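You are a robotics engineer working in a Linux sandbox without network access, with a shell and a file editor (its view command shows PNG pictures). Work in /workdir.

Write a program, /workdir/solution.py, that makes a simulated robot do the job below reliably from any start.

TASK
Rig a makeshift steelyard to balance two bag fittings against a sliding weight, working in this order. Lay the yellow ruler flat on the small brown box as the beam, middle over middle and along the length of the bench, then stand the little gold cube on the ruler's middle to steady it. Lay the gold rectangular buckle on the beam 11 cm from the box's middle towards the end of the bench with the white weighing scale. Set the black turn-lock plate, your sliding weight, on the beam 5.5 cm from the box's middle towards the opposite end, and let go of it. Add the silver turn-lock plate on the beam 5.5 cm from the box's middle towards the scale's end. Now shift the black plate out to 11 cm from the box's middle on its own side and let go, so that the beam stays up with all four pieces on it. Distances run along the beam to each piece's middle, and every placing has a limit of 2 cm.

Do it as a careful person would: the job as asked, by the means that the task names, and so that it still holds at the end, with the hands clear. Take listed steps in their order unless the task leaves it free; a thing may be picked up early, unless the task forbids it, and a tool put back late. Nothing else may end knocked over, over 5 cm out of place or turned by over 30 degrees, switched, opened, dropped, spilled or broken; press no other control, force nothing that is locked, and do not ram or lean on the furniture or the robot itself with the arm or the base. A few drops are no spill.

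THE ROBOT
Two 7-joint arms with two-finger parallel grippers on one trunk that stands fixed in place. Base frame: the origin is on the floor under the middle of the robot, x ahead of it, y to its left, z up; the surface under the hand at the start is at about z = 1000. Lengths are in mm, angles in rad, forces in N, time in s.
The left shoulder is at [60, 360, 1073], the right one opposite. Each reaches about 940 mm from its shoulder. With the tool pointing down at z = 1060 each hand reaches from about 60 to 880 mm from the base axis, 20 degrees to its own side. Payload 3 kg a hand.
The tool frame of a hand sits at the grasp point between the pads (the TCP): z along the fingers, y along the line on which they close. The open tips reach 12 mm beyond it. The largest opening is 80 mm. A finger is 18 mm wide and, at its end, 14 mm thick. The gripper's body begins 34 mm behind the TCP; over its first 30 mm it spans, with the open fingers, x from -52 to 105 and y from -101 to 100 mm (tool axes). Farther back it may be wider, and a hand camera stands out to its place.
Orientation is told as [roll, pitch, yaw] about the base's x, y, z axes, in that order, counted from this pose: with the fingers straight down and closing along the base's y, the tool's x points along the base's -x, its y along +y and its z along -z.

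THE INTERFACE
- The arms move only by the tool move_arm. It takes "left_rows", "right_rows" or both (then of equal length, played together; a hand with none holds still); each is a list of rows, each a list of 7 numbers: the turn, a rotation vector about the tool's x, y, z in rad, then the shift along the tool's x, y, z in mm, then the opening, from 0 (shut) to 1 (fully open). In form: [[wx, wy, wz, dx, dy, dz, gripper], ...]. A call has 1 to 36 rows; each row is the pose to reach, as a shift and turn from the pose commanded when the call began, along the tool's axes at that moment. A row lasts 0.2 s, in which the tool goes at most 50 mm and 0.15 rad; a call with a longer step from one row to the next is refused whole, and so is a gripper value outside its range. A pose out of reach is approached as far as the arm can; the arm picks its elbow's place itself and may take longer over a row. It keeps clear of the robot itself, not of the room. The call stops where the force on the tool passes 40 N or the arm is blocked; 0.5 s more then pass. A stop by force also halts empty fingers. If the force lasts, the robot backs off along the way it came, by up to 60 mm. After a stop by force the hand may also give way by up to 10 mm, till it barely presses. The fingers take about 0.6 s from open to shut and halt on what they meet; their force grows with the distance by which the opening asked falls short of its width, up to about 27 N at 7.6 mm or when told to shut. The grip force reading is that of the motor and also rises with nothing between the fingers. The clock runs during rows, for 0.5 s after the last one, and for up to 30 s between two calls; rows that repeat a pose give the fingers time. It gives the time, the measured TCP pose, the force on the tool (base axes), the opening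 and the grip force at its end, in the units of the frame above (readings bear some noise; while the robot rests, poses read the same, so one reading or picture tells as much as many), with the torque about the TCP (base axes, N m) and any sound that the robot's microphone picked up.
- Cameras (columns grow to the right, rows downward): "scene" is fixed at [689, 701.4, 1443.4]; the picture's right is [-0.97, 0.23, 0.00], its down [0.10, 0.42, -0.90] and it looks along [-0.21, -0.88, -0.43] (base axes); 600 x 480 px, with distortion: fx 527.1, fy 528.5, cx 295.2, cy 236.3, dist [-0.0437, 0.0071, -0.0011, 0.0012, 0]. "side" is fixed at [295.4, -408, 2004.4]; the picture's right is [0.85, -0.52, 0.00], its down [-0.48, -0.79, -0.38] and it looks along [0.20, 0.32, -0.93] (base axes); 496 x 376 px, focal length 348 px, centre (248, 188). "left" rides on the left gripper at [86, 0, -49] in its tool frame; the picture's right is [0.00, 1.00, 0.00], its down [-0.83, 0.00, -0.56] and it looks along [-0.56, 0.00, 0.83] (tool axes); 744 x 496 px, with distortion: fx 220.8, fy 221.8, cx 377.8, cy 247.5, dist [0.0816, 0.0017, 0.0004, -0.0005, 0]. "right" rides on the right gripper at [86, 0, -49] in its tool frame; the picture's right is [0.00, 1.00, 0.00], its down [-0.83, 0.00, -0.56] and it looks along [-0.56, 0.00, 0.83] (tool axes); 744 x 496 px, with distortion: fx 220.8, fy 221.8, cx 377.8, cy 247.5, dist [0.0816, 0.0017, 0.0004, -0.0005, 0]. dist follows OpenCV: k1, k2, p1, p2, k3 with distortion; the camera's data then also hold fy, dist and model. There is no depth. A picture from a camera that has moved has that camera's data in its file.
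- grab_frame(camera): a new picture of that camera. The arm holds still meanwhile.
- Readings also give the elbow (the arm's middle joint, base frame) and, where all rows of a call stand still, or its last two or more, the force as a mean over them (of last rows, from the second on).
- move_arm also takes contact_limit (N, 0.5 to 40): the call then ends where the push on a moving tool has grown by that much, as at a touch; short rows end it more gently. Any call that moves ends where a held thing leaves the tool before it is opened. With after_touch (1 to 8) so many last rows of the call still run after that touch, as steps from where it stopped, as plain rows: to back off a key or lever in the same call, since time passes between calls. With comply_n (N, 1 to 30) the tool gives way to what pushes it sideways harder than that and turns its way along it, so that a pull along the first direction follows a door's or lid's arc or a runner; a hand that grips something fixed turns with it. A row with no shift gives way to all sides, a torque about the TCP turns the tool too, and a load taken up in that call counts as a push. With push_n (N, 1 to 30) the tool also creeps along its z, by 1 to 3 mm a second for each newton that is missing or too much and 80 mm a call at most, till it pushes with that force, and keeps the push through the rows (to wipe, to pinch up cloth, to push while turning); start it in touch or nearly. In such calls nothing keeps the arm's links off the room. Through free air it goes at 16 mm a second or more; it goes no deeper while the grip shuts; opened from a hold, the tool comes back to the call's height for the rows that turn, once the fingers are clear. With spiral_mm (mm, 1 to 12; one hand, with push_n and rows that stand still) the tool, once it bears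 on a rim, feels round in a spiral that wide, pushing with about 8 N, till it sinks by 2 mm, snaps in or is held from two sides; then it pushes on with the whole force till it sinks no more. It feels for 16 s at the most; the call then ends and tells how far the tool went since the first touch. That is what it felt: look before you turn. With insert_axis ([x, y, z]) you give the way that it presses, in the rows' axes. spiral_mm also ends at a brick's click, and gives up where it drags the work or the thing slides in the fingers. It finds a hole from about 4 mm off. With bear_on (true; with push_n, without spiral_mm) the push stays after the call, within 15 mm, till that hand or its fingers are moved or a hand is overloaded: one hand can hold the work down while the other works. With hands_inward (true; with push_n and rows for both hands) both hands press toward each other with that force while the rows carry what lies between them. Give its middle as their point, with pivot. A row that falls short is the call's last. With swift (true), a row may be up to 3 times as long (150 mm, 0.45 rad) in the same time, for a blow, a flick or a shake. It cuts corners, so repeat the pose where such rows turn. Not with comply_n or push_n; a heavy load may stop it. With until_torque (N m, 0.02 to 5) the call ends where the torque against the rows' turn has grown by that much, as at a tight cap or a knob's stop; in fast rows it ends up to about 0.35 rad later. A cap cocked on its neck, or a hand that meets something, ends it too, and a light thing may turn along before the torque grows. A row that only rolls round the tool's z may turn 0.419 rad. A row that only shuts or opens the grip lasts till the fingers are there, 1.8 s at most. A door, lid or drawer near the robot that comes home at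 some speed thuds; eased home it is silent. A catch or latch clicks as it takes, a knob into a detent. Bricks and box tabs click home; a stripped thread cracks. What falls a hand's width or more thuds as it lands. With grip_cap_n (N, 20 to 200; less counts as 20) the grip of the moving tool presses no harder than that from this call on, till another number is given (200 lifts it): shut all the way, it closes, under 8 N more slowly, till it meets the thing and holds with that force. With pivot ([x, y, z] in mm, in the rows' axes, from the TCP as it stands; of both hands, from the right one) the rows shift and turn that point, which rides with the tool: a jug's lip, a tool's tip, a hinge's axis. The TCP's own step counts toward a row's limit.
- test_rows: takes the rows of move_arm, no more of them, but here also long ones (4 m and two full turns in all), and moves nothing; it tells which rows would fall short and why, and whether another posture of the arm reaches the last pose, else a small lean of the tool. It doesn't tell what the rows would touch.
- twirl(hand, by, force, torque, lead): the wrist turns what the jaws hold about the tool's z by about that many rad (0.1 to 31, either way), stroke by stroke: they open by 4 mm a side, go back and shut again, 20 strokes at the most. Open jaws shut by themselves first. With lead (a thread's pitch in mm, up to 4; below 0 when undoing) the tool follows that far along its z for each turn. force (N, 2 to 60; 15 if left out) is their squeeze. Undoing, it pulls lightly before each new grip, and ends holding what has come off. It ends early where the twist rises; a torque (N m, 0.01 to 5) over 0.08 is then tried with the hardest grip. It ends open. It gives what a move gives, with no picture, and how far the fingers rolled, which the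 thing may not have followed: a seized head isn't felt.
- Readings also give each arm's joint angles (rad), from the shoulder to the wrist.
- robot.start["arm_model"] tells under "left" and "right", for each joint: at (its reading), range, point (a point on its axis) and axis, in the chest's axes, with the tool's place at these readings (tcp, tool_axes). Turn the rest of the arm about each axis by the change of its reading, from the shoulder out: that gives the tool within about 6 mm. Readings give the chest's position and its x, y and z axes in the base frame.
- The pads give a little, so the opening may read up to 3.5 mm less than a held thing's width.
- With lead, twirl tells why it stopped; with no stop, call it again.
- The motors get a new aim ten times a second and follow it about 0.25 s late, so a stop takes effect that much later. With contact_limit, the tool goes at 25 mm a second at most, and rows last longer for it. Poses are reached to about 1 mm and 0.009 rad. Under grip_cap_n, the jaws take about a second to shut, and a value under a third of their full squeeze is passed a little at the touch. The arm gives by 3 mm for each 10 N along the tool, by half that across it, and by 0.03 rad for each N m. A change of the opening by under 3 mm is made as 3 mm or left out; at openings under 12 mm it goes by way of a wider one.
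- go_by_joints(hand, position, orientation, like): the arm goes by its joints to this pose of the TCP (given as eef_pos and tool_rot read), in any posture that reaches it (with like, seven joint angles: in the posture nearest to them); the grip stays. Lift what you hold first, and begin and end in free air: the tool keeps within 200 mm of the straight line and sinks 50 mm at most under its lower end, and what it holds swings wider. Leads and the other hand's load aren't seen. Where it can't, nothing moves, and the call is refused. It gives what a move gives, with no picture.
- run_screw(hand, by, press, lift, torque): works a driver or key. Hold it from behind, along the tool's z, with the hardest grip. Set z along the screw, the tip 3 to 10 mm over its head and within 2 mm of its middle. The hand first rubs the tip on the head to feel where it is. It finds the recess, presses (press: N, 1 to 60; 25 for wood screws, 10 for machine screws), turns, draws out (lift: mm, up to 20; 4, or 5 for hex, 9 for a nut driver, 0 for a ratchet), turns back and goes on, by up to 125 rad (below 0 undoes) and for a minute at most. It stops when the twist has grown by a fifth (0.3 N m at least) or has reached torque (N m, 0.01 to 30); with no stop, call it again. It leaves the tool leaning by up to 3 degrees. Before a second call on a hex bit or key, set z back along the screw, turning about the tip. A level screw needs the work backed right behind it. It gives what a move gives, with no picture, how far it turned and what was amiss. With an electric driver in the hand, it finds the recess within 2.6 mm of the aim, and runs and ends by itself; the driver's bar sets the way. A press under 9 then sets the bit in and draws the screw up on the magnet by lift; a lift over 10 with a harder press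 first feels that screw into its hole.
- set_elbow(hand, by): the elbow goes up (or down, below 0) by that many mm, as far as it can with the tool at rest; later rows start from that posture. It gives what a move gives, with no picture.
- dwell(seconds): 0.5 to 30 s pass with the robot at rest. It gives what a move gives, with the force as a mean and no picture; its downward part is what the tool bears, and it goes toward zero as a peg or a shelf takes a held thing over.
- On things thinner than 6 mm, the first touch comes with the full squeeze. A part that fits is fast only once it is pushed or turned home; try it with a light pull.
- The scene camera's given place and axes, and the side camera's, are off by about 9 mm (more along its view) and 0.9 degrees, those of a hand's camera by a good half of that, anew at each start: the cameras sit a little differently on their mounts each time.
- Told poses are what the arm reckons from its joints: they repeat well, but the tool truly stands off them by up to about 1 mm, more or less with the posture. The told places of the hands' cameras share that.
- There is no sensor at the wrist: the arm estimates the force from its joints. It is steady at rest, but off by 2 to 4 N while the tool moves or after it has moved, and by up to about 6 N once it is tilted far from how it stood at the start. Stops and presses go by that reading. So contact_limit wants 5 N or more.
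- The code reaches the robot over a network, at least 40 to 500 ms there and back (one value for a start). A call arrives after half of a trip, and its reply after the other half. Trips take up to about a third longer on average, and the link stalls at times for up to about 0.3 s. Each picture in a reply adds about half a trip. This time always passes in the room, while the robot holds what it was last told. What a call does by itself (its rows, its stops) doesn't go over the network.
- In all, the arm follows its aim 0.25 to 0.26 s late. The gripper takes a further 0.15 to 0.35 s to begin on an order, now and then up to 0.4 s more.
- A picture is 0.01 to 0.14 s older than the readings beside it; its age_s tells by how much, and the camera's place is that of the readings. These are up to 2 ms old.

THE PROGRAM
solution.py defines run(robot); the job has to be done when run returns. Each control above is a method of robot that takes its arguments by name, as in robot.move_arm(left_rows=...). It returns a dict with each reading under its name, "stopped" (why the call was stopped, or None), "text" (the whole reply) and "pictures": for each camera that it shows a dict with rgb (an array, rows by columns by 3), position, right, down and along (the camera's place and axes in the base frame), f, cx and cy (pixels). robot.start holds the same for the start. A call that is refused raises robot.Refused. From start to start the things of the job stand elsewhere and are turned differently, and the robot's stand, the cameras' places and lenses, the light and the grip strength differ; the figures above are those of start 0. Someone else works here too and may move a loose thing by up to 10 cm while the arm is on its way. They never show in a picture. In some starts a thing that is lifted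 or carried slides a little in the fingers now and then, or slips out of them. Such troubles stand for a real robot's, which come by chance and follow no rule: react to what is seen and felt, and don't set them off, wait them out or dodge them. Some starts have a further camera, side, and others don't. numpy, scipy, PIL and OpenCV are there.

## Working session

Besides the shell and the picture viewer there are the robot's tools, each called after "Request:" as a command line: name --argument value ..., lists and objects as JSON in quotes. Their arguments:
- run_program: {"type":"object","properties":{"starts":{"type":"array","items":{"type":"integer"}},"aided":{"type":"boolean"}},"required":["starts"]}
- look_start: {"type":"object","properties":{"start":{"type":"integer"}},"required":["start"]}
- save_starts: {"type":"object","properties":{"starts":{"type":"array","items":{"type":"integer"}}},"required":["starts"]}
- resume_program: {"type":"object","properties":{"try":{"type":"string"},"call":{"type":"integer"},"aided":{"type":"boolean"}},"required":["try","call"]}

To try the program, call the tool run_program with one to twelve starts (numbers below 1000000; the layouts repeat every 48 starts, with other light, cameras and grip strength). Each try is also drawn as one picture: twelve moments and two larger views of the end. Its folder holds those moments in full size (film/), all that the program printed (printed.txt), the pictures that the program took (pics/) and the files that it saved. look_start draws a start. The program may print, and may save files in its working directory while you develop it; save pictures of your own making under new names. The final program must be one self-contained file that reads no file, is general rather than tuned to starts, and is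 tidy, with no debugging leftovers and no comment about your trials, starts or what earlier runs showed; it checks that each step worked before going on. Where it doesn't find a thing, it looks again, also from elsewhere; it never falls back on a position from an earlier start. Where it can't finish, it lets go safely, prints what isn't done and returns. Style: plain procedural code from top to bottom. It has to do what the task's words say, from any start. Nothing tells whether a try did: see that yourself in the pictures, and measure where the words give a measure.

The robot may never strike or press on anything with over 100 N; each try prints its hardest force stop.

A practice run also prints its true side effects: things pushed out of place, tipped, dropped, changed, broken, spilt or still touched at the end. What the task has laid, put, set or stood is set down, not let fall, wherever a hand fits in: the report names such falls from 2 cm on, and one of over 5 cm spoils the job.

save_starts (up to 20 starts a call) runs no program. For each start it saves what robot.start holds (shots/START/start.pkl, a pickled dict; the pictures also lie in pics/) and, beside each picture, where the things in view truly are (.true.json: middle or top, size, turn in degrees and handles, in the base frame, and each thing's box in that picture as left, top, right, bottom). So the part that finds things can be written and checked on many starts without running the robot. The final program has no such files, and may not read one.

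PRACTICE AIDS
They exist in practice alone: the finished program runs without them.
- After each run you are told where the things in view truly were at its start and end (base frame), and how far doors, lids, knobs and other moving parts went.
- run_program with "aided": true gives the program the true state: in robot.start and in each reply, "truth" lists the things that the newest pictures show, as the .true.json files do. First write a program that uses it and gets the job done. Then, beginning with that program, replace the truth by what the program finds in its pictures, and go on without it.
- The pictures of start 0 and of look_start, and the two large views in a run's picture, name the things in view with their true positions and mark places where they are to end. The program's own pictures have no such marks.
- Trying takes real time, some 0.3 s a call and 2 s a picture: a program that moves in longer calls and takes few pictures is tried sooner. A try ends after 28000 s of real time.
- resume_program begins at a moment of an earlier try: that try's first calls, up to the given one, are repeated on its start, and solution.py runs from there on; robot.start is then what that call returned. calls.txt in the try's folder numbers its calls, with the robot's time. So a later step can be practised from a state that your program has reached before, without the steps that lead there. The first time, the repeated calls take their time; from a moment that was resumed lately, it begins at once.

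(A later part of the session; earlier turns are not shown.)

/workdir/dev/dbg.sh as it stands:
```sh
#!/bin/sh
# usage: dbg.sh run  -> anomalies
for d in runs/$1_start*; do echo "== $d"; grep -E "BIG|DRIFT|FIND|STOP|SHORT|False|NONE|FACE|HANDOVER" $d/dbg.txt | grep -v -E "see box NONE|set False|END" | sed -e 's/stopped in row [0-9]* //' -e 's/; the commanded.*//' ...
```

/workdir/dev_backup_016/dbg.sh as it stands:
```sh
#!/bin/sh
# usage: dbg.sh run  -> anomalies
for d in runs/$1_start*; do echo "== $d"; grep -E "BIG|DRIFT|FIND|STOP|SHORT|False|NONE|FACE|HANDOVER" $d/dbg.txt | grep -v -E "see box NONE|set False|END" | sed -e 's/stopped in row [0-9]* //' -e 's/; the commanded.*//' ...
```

Request:
run_program --starts '[48,49,50,51,52,53,54,55,56,57,58,59]' --aided true

```text
start 48: the program ran to its end; ended at 322 s after 131 calls; force stops 0; side effects: none; picture: runs/017_start48/film.png
truly, at the start (base frame, mm): ruler middle [533.0, -433.0, 1001.0], turned -90.0 degrees; small brown box middle [670.0, 0.0, 1035.0], turned -90.0 degrees; letter die middle [824.0, -87.0, 1011.0], turned -48.0 degrees; buckle middle [688.0, 155.0, 1002.0], turned -46.0 degrees; turn-lock plate middle [590.0, 250.0, 1008.0], turned -90.0 degrees; turn-lock plate middle [510.0, 10.0, 1008.0], turned -90.0 degrees; counting scale tare key middle [553.0, 538.0, 1050.0], slid to -0.0 (shut 0.0, open 2.0)
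truly, at the end (base frame, mm): ruler middle [670.0, -1.0, 1071.0], turned 90.0 degrees; small brown box middle [670.0, 0.0, 1035.0], turned -90.0 degrees; letter die middle [673.0, 1.0, 1084.0], turned 0.0 degrees; buckle middle [672.0, 109.0, 1075.0], turned -90.0 degrees; turn-lock plate middle [670.0, -113.0, 1081.0], turned -90.0 degrees; turn-lock plate middle [670.0, 55.0, 1081.0], turned -90.0 degrees; counting scale tare key middle [553.0, 538.0, 1050.0], slid to -0.0 (shut 0.0, open 2.0); counting scale pan middle [708.0, 670.0, 1099.0], slid to 0.5 (shut -2.0, open 12.0)
truly, parts that move: counting scale tare key slides from 0 (shut) to 2 (open) mm: -0 at the start, -0 to -0 on the way, -0 at the end; counting scale pan slides from -2 (shut) to 12 (open) mm: 0.5 at the start, 0.5 to 0.5 on the way, 0.5 at the end; sample key slides from 0 (shut) to 2 (open) mm: -0 at the start, -0 to -0 on the way, -0 at the end
Done: the beam is up with all four pieces in their places.

start 49: the program ran to its end; ended at 325 s after 116 calls; force stops 0; side effects: none; picture: runs/017_start49/film.png
truly, at the start (base frame, mm): ruler middle [572.0, -208.0, 1001.0], turned -90.0 degrees; small brown box middle [720.0, 0.0, 1035.0], turned -90.0 degrees; letter die middle [735.0, -414.0, 1011.0], turned -40.0 degrees; buckle middle [559.0, 202.0, 1002.0], turned -134.0 degrees; turn-lock plate middle [640.0, 250.0, 1008.0], turned -90.0 degrees; turn-lock plate middle [560.0, 10.0, 1008.0], turned -90.0 degrees; counting scale tare key middle [603.0, 538.0, 1050.0], slid to -0.0 (shut 0.0, open 2.0); sample key middle [603.0, 566.0, 1050.0], slid to -0.0 (shut 0.0, open 2.0)
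truly, at the end (base frame, mm): ruler middle [719.0, -4.0, 1071.0], turned -90.0 degrees; small brown box middle [720.0, 0.0, 1035.0], turned -90.0 degrees; letter die middle [719.0, 0.0, 1084.0], turned 1.0 degrees; buckle middle [720.0, 111.0, 1075.0], turned 90.0 degrees; turn-lock plate middle [720.0, -110.0, 1081.0], turned -90.0 degrees; turn-lock plate middle [722.0, 55.0, 1081.0], turned -90.0 degrees
truly, parts that move: counting scale tare key slides from 0 (shut) to 2 (open) mm: -0 at the start, -0 to -0 on the way, -0 at the end; sample key slides from 0 (shut) to 2 (open) mm: -0 at the start, -0 to -0 on the way, -0 at the end; counting scale pan slides from -2 (shut) to 12 (open) mm: 0.5 at the start, 0.5 to 0.5 on the way, 0.5 at the end
Done: the beam is up with all four pieces in their places.

start 50: the program ran to its end; ended at 304 s after 127 calls; force stops 0; side effects: none; picture: runs/017_start50/film.png
truly, at the start (base frame, mm): ruler middle [560.0, -223.0, 1001.0], turned -90.0 degrees; small brown box middle [670.0, -100.0, 1035.0], turned -90.0 degrees; letter die middle [469.0, -205.0, 1011.0], turned -144.0 degrees; buckle middle [625.0, -3.0, 1002.0], turned 113.0 degrees; turn-lock plate middle [590.0, 150.0, 1008.0], turned -90.0 degrees; turn-lock plate middle [510.0, -90.0, 1008.0], turned -90.0 degrees; counting scale tare key middle [553.0, 438.0, 1050.0], slid to -0.0 (shut 0.0, open 2.0); sample key middle [553.0, 466.0, 1050.0], slid to -0.0 (shut 0.0, open 2.0)
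truly, at the end (base frame, mm): ruler middle [671.0, -100.0, 1071.0], turned -89.0 degrees; small brown box middle [670.0, -100.0, 1035.0], turned -90.0 degrees; letter die middle [673.0, -102.0, 1084.0], turned -89.0 degrees; buckle middle [671.0, 11.0, 1075.0], turned 89.0 degrees; turn-lock plate middle [674.0, -212.0, 1081.0], turned -89.0 degrees; turn-lock plate middle [672.0, -47.0, 1081.0], turned -89.0 degrees; counting scale pan middle [708.0, 570.0, 1099.0], slid to 0.5 (shut -2.0, open 12.0); counting scale middle [680.0, 570.0, 1040.0], turned -90.0 degrees
truly, parts that move: counting scale tare key slides from 0 (shut) to 2 (open) mm: -0 at the start, -0 to -0 on the way, -0 at the end; sample key slides from 0 (shut) to 2 (open) mm: -0 at the start, -0 to -0 on the way, -0 at the end; counting scale pan slides from -2 (shut) to 12 (open) mm: 0.5 at the start, 0.5 to 0.5 on the way, 0.5 at the end
Done: the beam is up with all four pieces in their places.

start 51: the program ran to its end; ended at 341 s after 142 calls; force stops 0; side effects: none; picture: runs/017_start51/film.png
truly, at the start (base frame, mm): ruler middle [662.0, -225.0, 1001.0], turned -90.0 degrees; small brown box middle [720.0, 0.0, 1035.0], turned -90.0 degrees; letter die middle [840.0, -27.0, 1011.0], turned -81.0 degrees; buckle middle [813.0, 56.0, 1002.0], turned -55.0 degrees; turn-lock plate middle [640.0, 250.0, 1008.0], turned -90.0 degrees; turn-lock plate middle [560.0, 10.0, 1008.0], turned -90.0 degrees; counting scale tare key middle [603.0, 538.0, 1050.0], slid to -0.0 (shut 0.0, open 2.0); sample key middle [603.0, 566.0, 1050.0], slid to -0.0 (shut 0.0, open 2.0)
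truly, at the end (base frame, mm): ruler middle [719.0, 0.0, 1071.0], turned -90.0 degrees; small brown box middle [720.0, 0.0, 1035.0], turned -90.0 degrees; letter die middle [717.0, 0.0, 1084.0], turned -90.0 degrees; buckle middle [716.0, 111.0, 1075.0], turned -89.0 degrees; turn-lock plate middle [719.0, -111.0, 1081.0], turned -91.0 degrees; turn-lock plate middle [721.0, 55.0, 1081.0], turned -91.0 degrees
truly, parts that move: counting scale tare key slides from 0 (shut) to 2 (open) mm: -0 at the start, -0 to -0 on the way, -0 at the end; sample key slides from 0 (shut) to 2 (open) mm: -0 at the start, -0 to -0 on the way, -0 at the end; counting scale pan slides from -2 (shut) to 12 (open) mm: 0.5 at the start, 0.5 to 0.5 on the way, 0.5 at the end
Done: the beam is up with all four pieces in their places.

start 52: the program ran to its end; ended at 385 s after 146 calls; force stops 0; side effects: none; picture: runs/017_start52/film.png
truly, at the start (base frame, mm): ruler middle [727.0, -375.0, 1001.0], turned -90.0 degrees; small brown box middle [720.0, 50.0, 1035.0], turned -90.0 degrees; letter die middle [548.0, -309.0, 1011.0], turned 114.0 degrees; buckle middle [592.0, 420.0, 1002.0], turned -17.0 degrees; turn-lock plate middle [640.0, 300.0, 1008.0], turned -90.0 degrees; turn-lock plate middle [560.0, 60.0, 1008.0], turned -90.0 degrees; counting scale tare key middle [603.0, 588.0, 1050.0], slid to -0.0 (shut 0.0, open 2.0); sample key middle [603.0, 616.0, 1050.0], slid to -0.0 (shut 0.0, open 2.0)
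truly, at the end (base frame, mm): ruler middle [718.0, 52.0, 1071.0], turned 90.0 degrees; small brown box middle [720.0, 50.0, 1035.0], turned -90.0 degrees; letter die middle [718.0, 50.0, 1084.0], turned -179.0 degrees; buckle middle [718.0, 160.0, 1075.0], turned -90.0 degrees; turn-lock plate middle [721.0, -60.0, 1081.0], turned -89.0 degrees; turn-lock plate middle [718.0, 106.0, 1081.0], turned -89.0 degrees; counting scale tare key middle [603.0, 588.0, 1050.0], slid to -0.0 (shut 0.0, open 2.0); sample key middle [603.0, 616.0, 1050.0], slid to -0.0 (shut 0.0, open 2.0); parcel tape roll middle [670.0, -700.0, 1072.0], turned 91.0 degrees
truly, parts that move: counting scale tare key slides from 0 (shut) to 2 (open) mm: -0 at the start, -0 to -0 on the way, -0 at the end; sample key slides from 0 (shut) to 2 (open) mm: -0 at the start, -0 to -0 on the way, -0 at the end; counting scale pan slides from -2 (shut) to 12 (open) mm: 0.5 at the start, 0.5 to 0.5 on the way, 0.5 at the end
Done: the beam is up with all four pieces in their places.

start 53: the program ran to its end; ended at 356 s after 169 calls; force stops 0; side effects: none; picture: runs/017_start53/film.png
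truly, at the start (base frame, mm): ruler middle [668.0, -412.0, 1001.0], turned -90.0 degrees; small brown box middle [720.0, 50.0, 1035.0], turned -90.0 degrees; letter die middle [530.0, -81.0, 1011.0], turned 172.0 degrees; buckle middle [689.0, 130.0, 1002.0], turned -179.0 degrees; turn-lock plate middle [640.0, 300.0, 1008.0], turned -90.0 degrees; turn-lock plate middle [560.0, 60.0, 1008.0], turned -90.0 degrees; counting scale tare key middle [603.0, 588.0, 1050.0], slid to -0.0 (shut 0.0, open 2.0)
truly, at the end (base frame, mm): ruler middle [719.0, 47.0, 1071.0], turned -91.0 degrees; small brown box middle [720.0, 50.0, 1035.0], turned -90.0 degrees; letter die middle [720.0, 49.0, 1084.0], turned 180.0 degrees; buckle middle [720.0, 159.0, 1075.0], turned 90.0 degrees; turn-lock plate middle [717.0, -61.0, 1081.0], turned -90.0 degrees; turn-lock plate middle [719.0, 105.0, 1081.0], turned -90.0 degrees; parcel tape roll middle [670.0, -700.0, 1072.0], turned 91.0 degrees
truly, parts that move: counting scale tare key slides from 0 (shut) to 2 (open) mm: -0 at the start, -0 to -0 on the way, -0 at the end; sample key slides from 0 (shut) to 2 (open) mm: -0 at the start, -0 to -0 on the way, -0 at the end; counting scale pan slides from -2 (shut) to 12 (open) mm: 0.5 at the start, 0.5 to 0.5 on the way, 0.5 at the end
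Done: the beam is up with all four pieces in their places.

start 54: the program ran to its end; ended at 255 s after 106 calls; force stops 0; side effects: none; picture: runs/017_start54/film.png
truly, at the start (base frame, mm): ruler middle [508.0, -364.0, 1001.0], turned -90.0 degrees; small brown box middle [670.0, 0.0, 1035.0], turned -90.0 degrees; letter die middle [728.0, -313.0, 1011.0], turned -41.0 degrees; buckle middle [513.0, 162.0, 1002.0], turned 63.0 degrees; turn-lock plate middle [590.0, 250.0, 1008.0], turned -90.0 degrees; turn-lock plate middle [510.0, 10.0, 1008.0], turned -90.0 degrees; counting scale tare key middle [553.0, 538.0, 1050.0], slid to -0.0 (shut 0.0, open 2.0); sample key middle [553.0, 566.0, 1050.0], slid to -0.0 (shut 0.0, open 2.0)
truly, at the end (base frame, mm): ruler middle [669.0, -3.0, 1071.0], turned 91.0 degrees; small brown box middle [670.0, 0.0, 1035.0], turned -90.0 degrees; letter die middle [667.0, -1.0, 1084.0], turned 1.0 degrees; buckle middle [667.0, 109.0, 1075.0], turned 90.0 degrees; turn-lock plate middle [671.0, -110.0, 1081.0], turned -89.0 degrees; turn-lock plate middle [668.0, 55.0, 1081.0], turned -89.0 degrees
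truly, parts that move: counting scale tare key slides from 0 (shut) to 2 (open) mm: -0 at the start, -0 to -0 on the way, -0 at the end; sample key slides from 0 (shut) to 2 (open) mm: -0 at the start, -0 to -0 on the way, -0 at the end; counting scale pan slides from -2 (shut) to 12 (open) mm: 0.5 at the start, 0.5 to 0.5 on the way, 0.5 at the end
Done: the beam is up with all four pieces in their places.

start 55: the program ran to its end; ended at 344 s after 156 calls; force stops 0; side effects: none; picture: runs/017_start55/film.png
truly, at the start (base frame, mm): ruler middle [774.0, -253.0, 1001.0], turned -90.0 degrees; small brown box middle [670.0, -50.0, 1035.0], turned -90.0 degrees; letter die middle [743.0, -26.0, 1011.0], turned -158.0 degrees; buckle middle [720.0, 201.0, 1002.0], turned 11.0 degrees; turn-lock plate middle [590.0, 200.0, 1008.0], turned -90.0 degrees; turn-lock plate middle [510.0, -40.0, 1008.0], turned -90.0 degrees; counting scale tare key middle [553.0, 488.0, 1050.0], slid to -0.0 (shut 0.0, open 2.0); sample key middle [553.0, 516.0, 1050.0], slid to -0.0 (shut 0.0, open 2.0); eyelet box middle [735.0, 600.0, 1170.0], turned -87.0 degrees; zip stop box middle [735.0, 600.0, 1126.0], turned -93.0 degrees; counting scale pan middle [708.0, 620.0, 1099.0], slid to 0.5 (shut -2.0, open 12.0)
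truly, at the end (base frame, mm): ruler middle [669.0, -47.0, 1071.0], turned -90.0 degrees; small brown box middle [670.0, -50.0, 1035.0], turned -90.0 degrees; letter die middle [668.0, -49.0, 1084.0], turned -90.0 degrees; buckle middle [670.0, 60.0, 1075.0], turned -90.0 degrees; turn-lock plate middle [670.0, -160.0, 1081.0], turned -90.0 degrees; turn-lock plate middle [670.0, 4.0, 1081.0], turned -90.0 degrees
truly, parts that move: counting scale tare key slides from 0 (shut) to 2 (open) mm: -0 at the start, -0 to -0 on the way, -0 at the end; sample key slides from 0 (shut) to 2 (open) mm: -0 at the start, -0 to -0 on the way, -0 at the end; counting scale pan slides from -2 (shut) to 12 (open) mm: 0.5 at the start, 0.5 to 0.5 on the way, 0.5 at the end
Done: the beam is up with all four pieces in their places.

start 56: the program ran to its end; ended at 268 s after 111 calls; force stops 0; side effects: none; picture: runs/017_start56/film.png
truly, at the start (base frame, mm): ruler middle [695.0, -144.0, 1001.0], turned -90.0 degrees; small brown box middle [570.0, 100.0, 1035.0], turned -90.0 degrees; letter die middle [452.0, -265.0, 1011.0], turned 142.0 degrees; buckle middle [641.0, 308.0, 1002.0], turned -146.0 degrees; turn-lock plate middle [490.0, 350.0, 1008.0], turned -90.0 degrees; turn-lock plate middle [410.0, 110.0, 1008.0], turned -90.0 degrees; counting scale tare key middle [453.0, 638.0, 1050.0], slid to -0.0 (shut 0.0, open 2.0); eyelet box middle [635.0, 750.0, 1170.0], turned -87.0 degrees; zip stop box middle [635.0, 750.0, 1126.0], turned -93.0 degrees; order sheet middle [870.0, -170.0, 1000.0], its own corners [[792.0, -335.0, 1000.0], [999.0, -298.0, 1000.0], [948.0, -6.0, 1000.0], [741.0, -42.0, 1000.0]], 100% lying open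; counting scale pan middle [608.0, 770.0, 1099.0], slid to 0.5 (shut -2.0, open 12.0); counting scale middle [580.0, 770.0, 1040.0], turned -90.0 degrees
truly, at the end (base frame, mm): ruler middle [568.0, 102.0, 1071.0], turned -91.0 degrees; small brown box middle [570.0, 100.0, 1035.0], turned -90.0 degrees; letter die middle [569.0, 98.0, 1084.0], turned 180.0 degrees; buckle middle [570.0, 211.0, 1075.0], turned -90.0 degrees; turn-lock plate middle [568.0, -12.0, 1081.0], turned -91.0 degrees; turn-lock plate middle [567.0, 153.0, 1081.0], turned -91.0 degrees; parcel tape roll middle [520.0, -650.0, 1072.0], turned 91.0 degrees; parcel tape roll middle [520.0, -650.0, 1024.0], turned 37.0 degrees; parcel tape roll middle [671.0, -621.0, 1072.0], turned -71.0 degrees; parcel tape roll middle [670.0, -621.0, 1024.0], turned -82.0 degrees; eyelet box middle [635.0, 750.0, 1170.0], turned -87.0 degrees; zip stop box middle [635.0, 750.0, 1126.0], turned -93.0 degrees
truly, parts that move: counting scale tare key slides from 0 (shut) to 2 (open) mm: -0 at the start, -0 to -0 on the way, -0 at the end; counting scale pan slides from -2 (shut) to 12 (open) mm: 0.5 at the start, 0.5 to 0.5 on the way, 0.5 at the end; sample key slides from 0 (shut) to 2 (open) mm: -0 at the start, -0 to -0 on the way, -0 at the end
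Done: the beam is up with all four pieces in their places.

start 57: the program ran to its end; ended at 457 s after 222 calls; force stops 0; side effects: none; picture: runs/017_start57/film.png
truly, at the start (base frame, mm): ruler middle [606.0, -528.0, 1001.0], turned -90.0 degrees; small brown box middle [670.0, -50.0, 1035.0], turned -90.0 degrees; letter die middle [605.0, -182.0, 1011.0], turned 72.0 degrees; buckle middle [716.0, 146.0, 1002.0], turned 136.0 degrees; turn-lock plate middle [590.0, 200.0, 1008.0], turned -90.0 degrees; turn-lock plate middle [510.0, -40.0, 1008.0], turned -90.0 degrees; counting scale tare key middle [553.0, 488.0, 1050.0], slid to -0.0 (shut 0.0, open 2.0)
truly, at the end (base frame, mm): ruler middle [670.0, -53.0, 1071.0], turned 91.0 degrees; small brown box middle [670.0, -50.0, 1035.0], turned -90.0 degrees; letter die middle [671.0, -50.0, 1084.0], turned 90.0 degrees; buckle middle [668.0, 59.0, 1075.0], turned -90.0 degrees; turn-lock plate middle [672.0, -161.0, 1081.0], turned -90.0 degrees; turn-lock plate middle [670.0, 3.0, 1081.0], turned -89.0 degrees
truly, parts that move: counting scale tare key slides from 0 (shut) to 2 (open) mm: -0 at the start, -0 to -0 on the way, -0 at the end; counting scale pan slides from -2 (shut) to 12 (open) mm: 0.5 at the start, 0.5 to 0.5 on the way, 0.5 at the end; sample key slides from 0 (shut) to 2 (open) mm: -0 at the start, -0 to -0 on the way, -0 at the end
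Done: the beam is up with all four pieces in their places.

start 58: the program ran to its end; ended at 284 s after 123 calls; force stops 0; side effects: none; picture: runs/017_start58/film.png
truly, at the start (base frame, mm): ruler middle [660.0, -241.0, 1001.0], turned -90.0 degrees; small brown box middle [720.0, 0.0, 1035.0], turned -90.0 degrees; letter die middle [612.0, -364.0, 1011.0], turned -142.0 degrees; buckle middle [548.0, -50.0, 1002.0], turned 169.0 degrees; turn-lock plate middle [640.0, 250.0, 1008.0], turned -90.0 degrees; turn-lock plate middle [560.0, 10.0, 1008.0], turned -90.0 degrees; counting scale tare key middle [603.0, 538.0, 1050.0], slid to -0.0 (shut 0.0, open 2.0)
truly, at the end (base frame, mm): ruler middle [718.0, -2.0, 1071.0], turned -89.0 degrees; small brown box middle [720.0, 0.0, 1035.0], turned -90.0 degrees; letter die middle [716.0, 0.0, 1084.0], turned -89.0 degrees; buckle middle [715.0, 109.0, 1075.0], turned -90.0 degrees; turn-lock plate middle [722.0, -110.0, 1081.0], turned -89.0 degrees; turn-lock plate middle [717.0, 56.0, 1081.0], turned -89.0 degrees
truly, parts that move: counting scale tare key slides from 0 (shut) to 2 (open) mm: -0 at the start, -0 to -0 on the way, -0 at the end; sample key slides from 0 (shut) to 2 (open) mm: -0 at the start, -0 to -0 on the way, -0 at the end; counting scale pan slides from -2 (shut) to 12 (open) mm: 0.5 at the start, 0.5 to 0.5 on the way, 0.5 at the end
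Done: the beam is up with all four pieces in their places.

start 59: the program ran to its end; ended at 434 s after 206 calls; force stops 0; side effects: none; picture: runs/017_start59/film.png
truly, at the start (base frame, mm): ruler middle [618.0, -243.0, 1001.0], turned -90.0 degrees; small brown box middle [570.0, 100.0, 1035.0], turned -90.0 degrees; letter die middle [688.0, -307.0, 1011.0], turned 176.0 degrees; buckle middle [547.0, 354.0, 1002.0], turned -153.0 degrees; turn-lock plate middle [490.0, 350.0, 1008.0], turned -90.0 degrees; turn-lock plate middle [410.0, 110.0, 1008.0], turned -90.0 degrees; order sheet middle [870.0, -170.0, 1000.0], its own corners [[792.0, -335.0, 1000.0], [999.0, -298.0, 1000.0], [948.0, -6.0, 1000.0], [741.0, -42.0, 1000.0]], 100% lying open
truly, at the end (base frame, mm): ruler middle [570.0, 100.0, 1071.0], turned -89.0 degrees; small brown box middle [570.0, 100.0, 1035.0], turned -90.0 degrees; letter die middle [572.0, 100.0, 1084.0], turned -180.0 degrees; buckle middle [571.0, 211.0, 1075.0], turned 92.0 degrees; turn-lock plate middle [572.0, -11.0, 1081.0], turned -90.0 degrees; turn-lock plate middle [571.0, 155.0, 1081.0], turned -90.0 degrees; parcel tape roll middle [520.0, -650.0, 1072.0], turned 91.0 degrees; parcel tape roll middle [520.0, -650.0, 1024.0], turned 37.0 degrees; parcel tape roll middle [671.0, -621.0, 1072.0], turned -71.0 degrees; parcel tape roll middle [670.0, -621.0, 1024.0], turned -82.0 degrees; lid middle [670.0, -730.0, 1222.0], turned -90.0 degrees; eyelet box middle [635.0, 750.0, 1170.0], turned -87.0 degrees; zip stop box middle [635.0, 750.0, 1126.0], turned -93.0 degrees
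truly, parts that move: counting scale tare key slides from 0 (shut) to 2 (open) mm: -0 at the start, -0 to -0 on the way, -0 at the end; sample key slides from 0 (shut) to 2 (open) mm: -0 at the start, -0 to -0 on the way, -0 at the end; counting scale pan slides from -2 (shut) to 12 (open) mm: 0.5 at the start, 0.5 to 0.5 on the way, 0.5 at the end
Done: the beam is up with all four pieces in their places.
```

```bash
cd /workdir && dev/dbg.sh 017 | grep -v -E "plate NONE|DRIFT True|ruler NONE" | head -120
```

```text
== runs/017_start48
  survey:  cube (830 -86 1000 y41) err 6 1 0 a-1 BIG
 105.0 #10 see ruler (533 -442 1000 y89) err 0 -9 0 a0 BIG fit 0.71 0.4s
== runs/017_start49
 72.2 stays_put ruler False
 72.2 pick False w 50.9 ruler (572 -208 1000 y90) err -71 26 0 a0 BIG
 72.2 FIND ruler [ 572. -208. 1000.] true [ 643 -234 1000 0]
== runs/017_start50
 111.0 #11 see ruler (560 -215 1000 y89) err 0 8 0 a-1 BIG fit 0.58 0.4s
== runs/017_start51
 33.3 FIND buckle [ 718. -2. 1000.] true [ 813 56 1000 0]
 48.1 #8 see buckle NONE 
 134.3 #14 see ruler (661 -148 1000 y90) err -1 77 0 a0 BIG fit 0.41 0.4s
 134.3 stays_put ruler False
== runs/017_start52
 80.5 stays_put ruler False
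 85.0 pick False w 51.0 ruler (726 -375 1000 y90) err -81 18 0 a-1 BIG
 85.0 FIND ruler [ 726. -375. 1000.] true [ 807 -393 1000 0]
 116.6 #13 see ruler (807 -432 1000 y90) err 0 -39 0 a0 BIG fit 0.53 0.4s
 116.6 stays_put ruler False
203.1 SLIP
 210.3 FIND buckle [ 612. 228. 1048.] true [ 608 267 1000 0]
 214.3 #22 see buckle NONE 
== runs/017_start53
 78.8 #9 see buckle NONE 
80.8 SLIP
 84.8 FIND buckle [ 689. 140. 1045.] true [ 689 134 1000 0]
 108.0 #13 see buckle NONE 
112.0 SLIP
 117.9 FIND buckle [ 583. 165. 1072.] true [ 599 162 1000 0]
 146.1 pick False w 51.0 ruler (668 -411 1000 y90) err 63 -60 0 a1 BIG
 146.1 FIND ruler [ 668. -411. 1000.] true [ 605 -351 1000 0]
 171.7 #21 see ruler (604 -333 1000 y90) err -1 18 0 a1 BIG fit 0.54 0.5s
== runs/017_start54
== runs/017_start55
 31.1 FIND cube [ 670. -51. 1000.] true [ 743 -26 1000 0]
 42.7 #8 see cube NONE 
 71.1 #11 see cube NONE 
 71.1 pick False w 39.9 cube (743 -27 1000 y21) err 0 -1 0 a-1
 71.1 FIND cube [ 743. -27. 1000.] true [ 743 -26 1000 0]
 73.7 #12 see cube NONE 
 244.6 FIND black plate [ 589. 200. 1043.] true [ 588 200 1000 0]
== runs/017_start56
== runs/017_start57
103.7 SLIP
 108.4 FIND cube [ 605. -183. 1040.] true [ 608 -178 1000 0]
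 121.9 #14 see cube (651 -183 1000 y70) err -7 1 0 a-1 BIG fit 0.66 0.2s
 121.9 stays_put cube False
 121.9 pick False w 39.9 cube (651 -183 1000 y70) err -7 1 0 a-1 BIG
 121.9 FIND cube [ 651. -183. 1000.] true [ 658 -184 1000 0]
 195.9 FACE True cube (818 -294 1000 y359) err 0 -1 0 a0
208.8 SLIP
 212.9 FIND cube [ 808. -244. 1046.] true [ 824 -286 1000 0]
 214.9 #27 see cube NONE 
 230.5 FACE True cube (824 -287 1000 y83) err 0 -1 0 a1
239.7 SLIP
 244.0 FIND cube [ 823. -286. 1040.] true [ 824 -291 1000 0]
 256.3 FACE True cube (824 -292 1000 y25) err 0 -1 0 a2
304.6 SLIP
 310.2 FIND buckle [ 731. 58. 1094.] true [ 756 44 1000 0]
== runs/017_start58
166.5 SLIP
 171.0 FIND black plate [ 639. 259. 1072.] true [ 640 256 1000 0]
== runs/017_start59
 71.1 #8 see buckle (552 409 1000 y16) err 2 -8 0 a2 BIG fit 0.58 1.3s
 71.1 stays_put buckle False
 71.1 pick False w 54.1 buckle (552 409 1000 y16) err 2 -8 0 a2 BIG
 71.1 FIND buckle [ 552. 409. 1000.] true [ 550 417 1000 0]
 93.7 #12 see ruler (618 -236 1000 y89) err 0 7 0 a0 BIG fit 0.64 1.8s
203.6 SLIP
 208.8 FIND black plate [ 479. 147. 1091.] true [ 480 183 1000 0]
234.3 SLIP
 239.0 FIND black plate [ 472. 65. 1062.] true [ 473 104 1000 0]
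260.7 SLIP
 265.4 FIND black plate [ 514. 44. 1104.] true [ 474 42 1000 0]
286.6 SLIP
 290.9 FIND black plate [ 504. 44. 1101.] true [ 471 43 1000 0]
312.2 SLIP
 317.0 FIND black plate [ 503. 44. 1101.] true [ 472 44 1000 0]
 358.2 #49 see black plate (478 44 1000 y91) err 6 0 0 a0 BIG fit 0.47 0.4s
```

```bash
cd /workdir && sed -n '/PLAN.*black plate -55/,$p' runs/017_start59/dbg.txt | grep -v " see " | cut -c1-170 | head -60; echo; sed -n 1,24p runs/017_start55/dbg.txt | cut -c1-170;  grep -B6 -A3 "FIND black" runs/017_start55/dbg.txt | cut -c1-170
```

```text
 188.5 PLAN 0s black plate -55 -> black plate left turn 180 lean 0 off 0 lift 7 [ 571.5   44.1 1073.     1.6]
 200.2    stays_put black plate None
 202.5   pick True w 5.4 h 0.0 black plate (489 348 1000 y89) err 0 -2 0 a0
 203.6    STOP stopped in row 10 (left hand): the held thing left the tool; the commanded pose is now the
 206.3    TRAVEL SHORT left [ 478.8   147.   1090.7    -1.57    0.01] [ 571.51   44.12 1116.     -1.56    0.  ]
 206.3   set False
 206.3   set False
 208.8   FIND black plate [ 479.  147. 1091.] true [ 480  183 1000    0]
 220.5 PLAN 0s black plate -55 -> black plate left turn 270 lean 0 off 0 lift 7 [ 570.6   43.9 1073.     1.6]
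 233.1   pick True w 21.4 h 0.0 black plate (481 183 1000 y87) err 2 0 0 a-2
 234.3    STOP stopped in row 7 (left hand): the held thing left the tool; the commanded pose is now the 
 236.2    TRAVEL SHORT left [ 471.7    64.8  1061.5     0.01   -0.  ] [ 570.64   43.9  1116.      0.01    0.  ]
 236.2   set False
 236.2   set False
 239.0   FIND black plate [ 472.   65. 1062.] true [ 473  104 1000    0]
 247.3 PLAN 0s black plate -55 -> black plate left turn 270 lean 0 off 0 lift 7 [ 571.8   44.1 1073.     1.6]
 259.6   pick True w 21.4 h 0.0 black plate (474 104 1000 y88) err 1 1 0 a-1
 260.7    STOP stopped in row 7 (left hand): the held thing left the tool; the commanded pose is now the 
 262.6    TRAVEL SHORT left [ 513.7   43.8 1104.1    0.    -0. ] [ 571.78   44.11 1116.      0.      0.  ]
 262.6   set False
 262.6   set False
 265.4   FIND black plate [ 514.   44. 1104.] true [ 474   42 1000    0]
 273.3 PLAN 0s black plate -55 -> black plate left turn 270 lean -5 off 0 lift 7 [ 571.6   44.1 1073.     1.6]
 285.3   pick True w 21.4 h -0.0 black plate (474 42 1000 y90) err 0 0 0 a0
 286.6    STOP stopped in row 4 (left hand): the held thing left the tool; the commanded pose is now the 
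 288.0    TRAVEL SHORT left [ 503.5    44.5  1101.4     0.01   -0.08] [ 569.47   44.09 1116.65    0.01   -0.09]
 288.0   set False
 288.0   set False
 290.9   FIND black plate [ 504.   44. 1101.] true [ 471   43 1000    0]
 299.0 PLAN 0s black plate -55 -> black plate left turn 270 lean 0 off 0 lift 7 [ 571.5   44.3 1073.     1.6]
 311.2   pick True w 21.4 h 0.0 black plate (472 43 1000 y88) err 1 0 0 a-2
 312.2    STOP stopped in row 4 (left hand): the held thing left the tool; the commanded pose is now the 
 313.6    TRAVEL SHORT left [ 503.4    44.5  1101.3     0.01    0.  ] [ 571.51   44.29 1116.      0.01    0.  ]
 313.6   set False
 313.6   set False
 317.0   FIND black plate [ 503.   44. 1101.] true [ 472   44 1000    0]
 331.3    DRIFT True right [ 1.89  0.49  2.3  -0.01 -0.01]
 340.7 PLAN 0s black plate -55 -> black plate left turn 270 lean 0 off 0 lift 7 [ 570.3   44.4 1073.     1.6]
 360.9   pick True w 21.4 h 0.0 black plate (474 43 1000 y90) err 2 0 0 a-1
 366.6    release black plate (570 44 1074 y90) err 2 0 -1 a-1 ruler tilt 0.0
 370.0   set True
 372.1 PLAN 0s silver plate 55 -> silver plate left turn 180 lean 0 off 0 lift 7 [ 570.6  154.  1073.     1.6]
 386.7   pick True w 5.4 h 0.0 silver plate (409 109 1000 y89) err -1 -1 0 a-1
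 393.1    release silver plate (571 154 1074 y90) err 0 -1 0 a1 ruler tilt 0.0
 396.4   set True
 401.5 PLAN 0s black plate -110 -> black plate left turn 180 lean 0 off 0 lift 7 [ 572.2  -10.8 1073.     1.6]
 412.8    stays_put black plate None
 415.4   pick True w 5.4 h 0.0 black plate (568 44 1073 y89) err 0 0 0 a0
 419.5    release black plate (572 -11 1074 y90) err 0 0 0 a0 ruler tilt 0.0
 422.9   set True
 433.4 END box (571 99 1000 y89) err 1 -1 0 a0; ruler (572 97 1070 y90) err 2 -3 0 a0; cube (572 100 1073 y89) err 0 0 0 a0; buckle (574 209 1073 y93) err 3 -2 0 a2; blac

  31.1   FIND cube [ 670.  -51. 1000.] true [ 743  -26 1000    0]
  42.7      #8 see cube NONE fit 0.00 3.0s
  46.8      #9 see cube (744 -28 1000 y21) err 1 -2 0 a-1 fit 0.44 1.3s
  49.1      #10 see cube (743 -27 1000 y21) err 0 -1 0 a-1 fit 0.50 1.2s
  49.1 survey 175s box (670 -51 1000 y89) err 0 -1 0 a-1; ruler (773 -255 1000 y90) err -1 -2 0 a0; cube (743 -27 1000 y21) err 0 -1 0 a-1; buckle (716 199 1000 y9) err -
  49.1 PLAN 13s ruler 0 -> cube right turn 0 lean 5 off 0 lift 13 [ 489.6   68.6 1000.     6.3]
  71.1      #11 see cube NONE fit 0.00 0.4s
  71.1    stays_put cube None
  71.1   pick False w 39.9  cube (743 -27 1000 y21) err 0 -1 0 a-1
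  71.1   FIND cube [ 743.  -27. 1000.] true [ 743  -26 1000    0]
  73.7      #12 see cube NONE fit 0.00 0.3s
  77.7      #13 see cube (743 -28 1000 y21) err 0 -2 0 a0 fit 0.51 0.7s
  79.5      #14 see cube (744 -28 1000 y20) err 1 -2 0 a-1 fit 0.49 0.7s
  79.5 PLAN 6s ruler 0 -> cube right turn 180 lean -5 off 0 lift 13 [ 489.6   68.6 1000.     3.1]
  89.6      #15 see cube (744 -26 1000 y21) err 1 0 0 a-1 fit 0.69 0.2s
  96.0   pick True w 21.6 h 0.0 cube (744 -26 1000 y21) err 1 1 0 a-1
 109.8    release cube (489 68 1005 y180) err 0 0 5 a0 ruler tilt 0.0
 113.6   set True
 113.6 PLAN 1s ruler 0 -> ruler right turn 0 lean 0 off 0 lift 0 [ 669.6  -51.4 1070.     1.6]
 119.3      #16 see ruler (774 -254 1000 y89) err 0 -1 0 a0 fit 0.72 1.4s
 128.2      #17 see ruler (774 -251 1000 y89) err 0 2 0 a0 fit 0.61 0.4s
 130.4   pick True w 33.0 h 0.3 ruler (774 -255 1000 y89) err 1 -3 0 a0
 135.3      #18 see box NONE fit 0.00 0.3s
 135.3    stays_put box None
 231.4    DRIFT True right [-0.96 -0.27 -3.3   0.    0.01]
 232.7      #27 see black plate (589 200 1000 y89) err -1 0 0 a0 fit 0.65 0.5s
 237.7      #28 see black plate (591 201 1000 y89) err 1 1 0 a-1 fit 0.46 0.8s
 240.2   pick True w 5.2 h 0.0 black plate (589 200 1000 y89) err 0 0 0 a0
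 241.2   set False
 241.2   set False
 244.6   FIND black plate [ 589.  200. 1043.] true [ 588  200 1000    0]
 248.7      #29 see black plate (587 199 1000 y90) err -1 -1 0 a0 fit 0.71 1.0s
 251.3      #30 see black plate (588 199 1000 y90) err 0 -1 0 a0 fit 0.68 0.2s
 255.2      #31 see box (670 -50 1000 y90) err 0 0 0 a0 fit 0.53 0.2s
```

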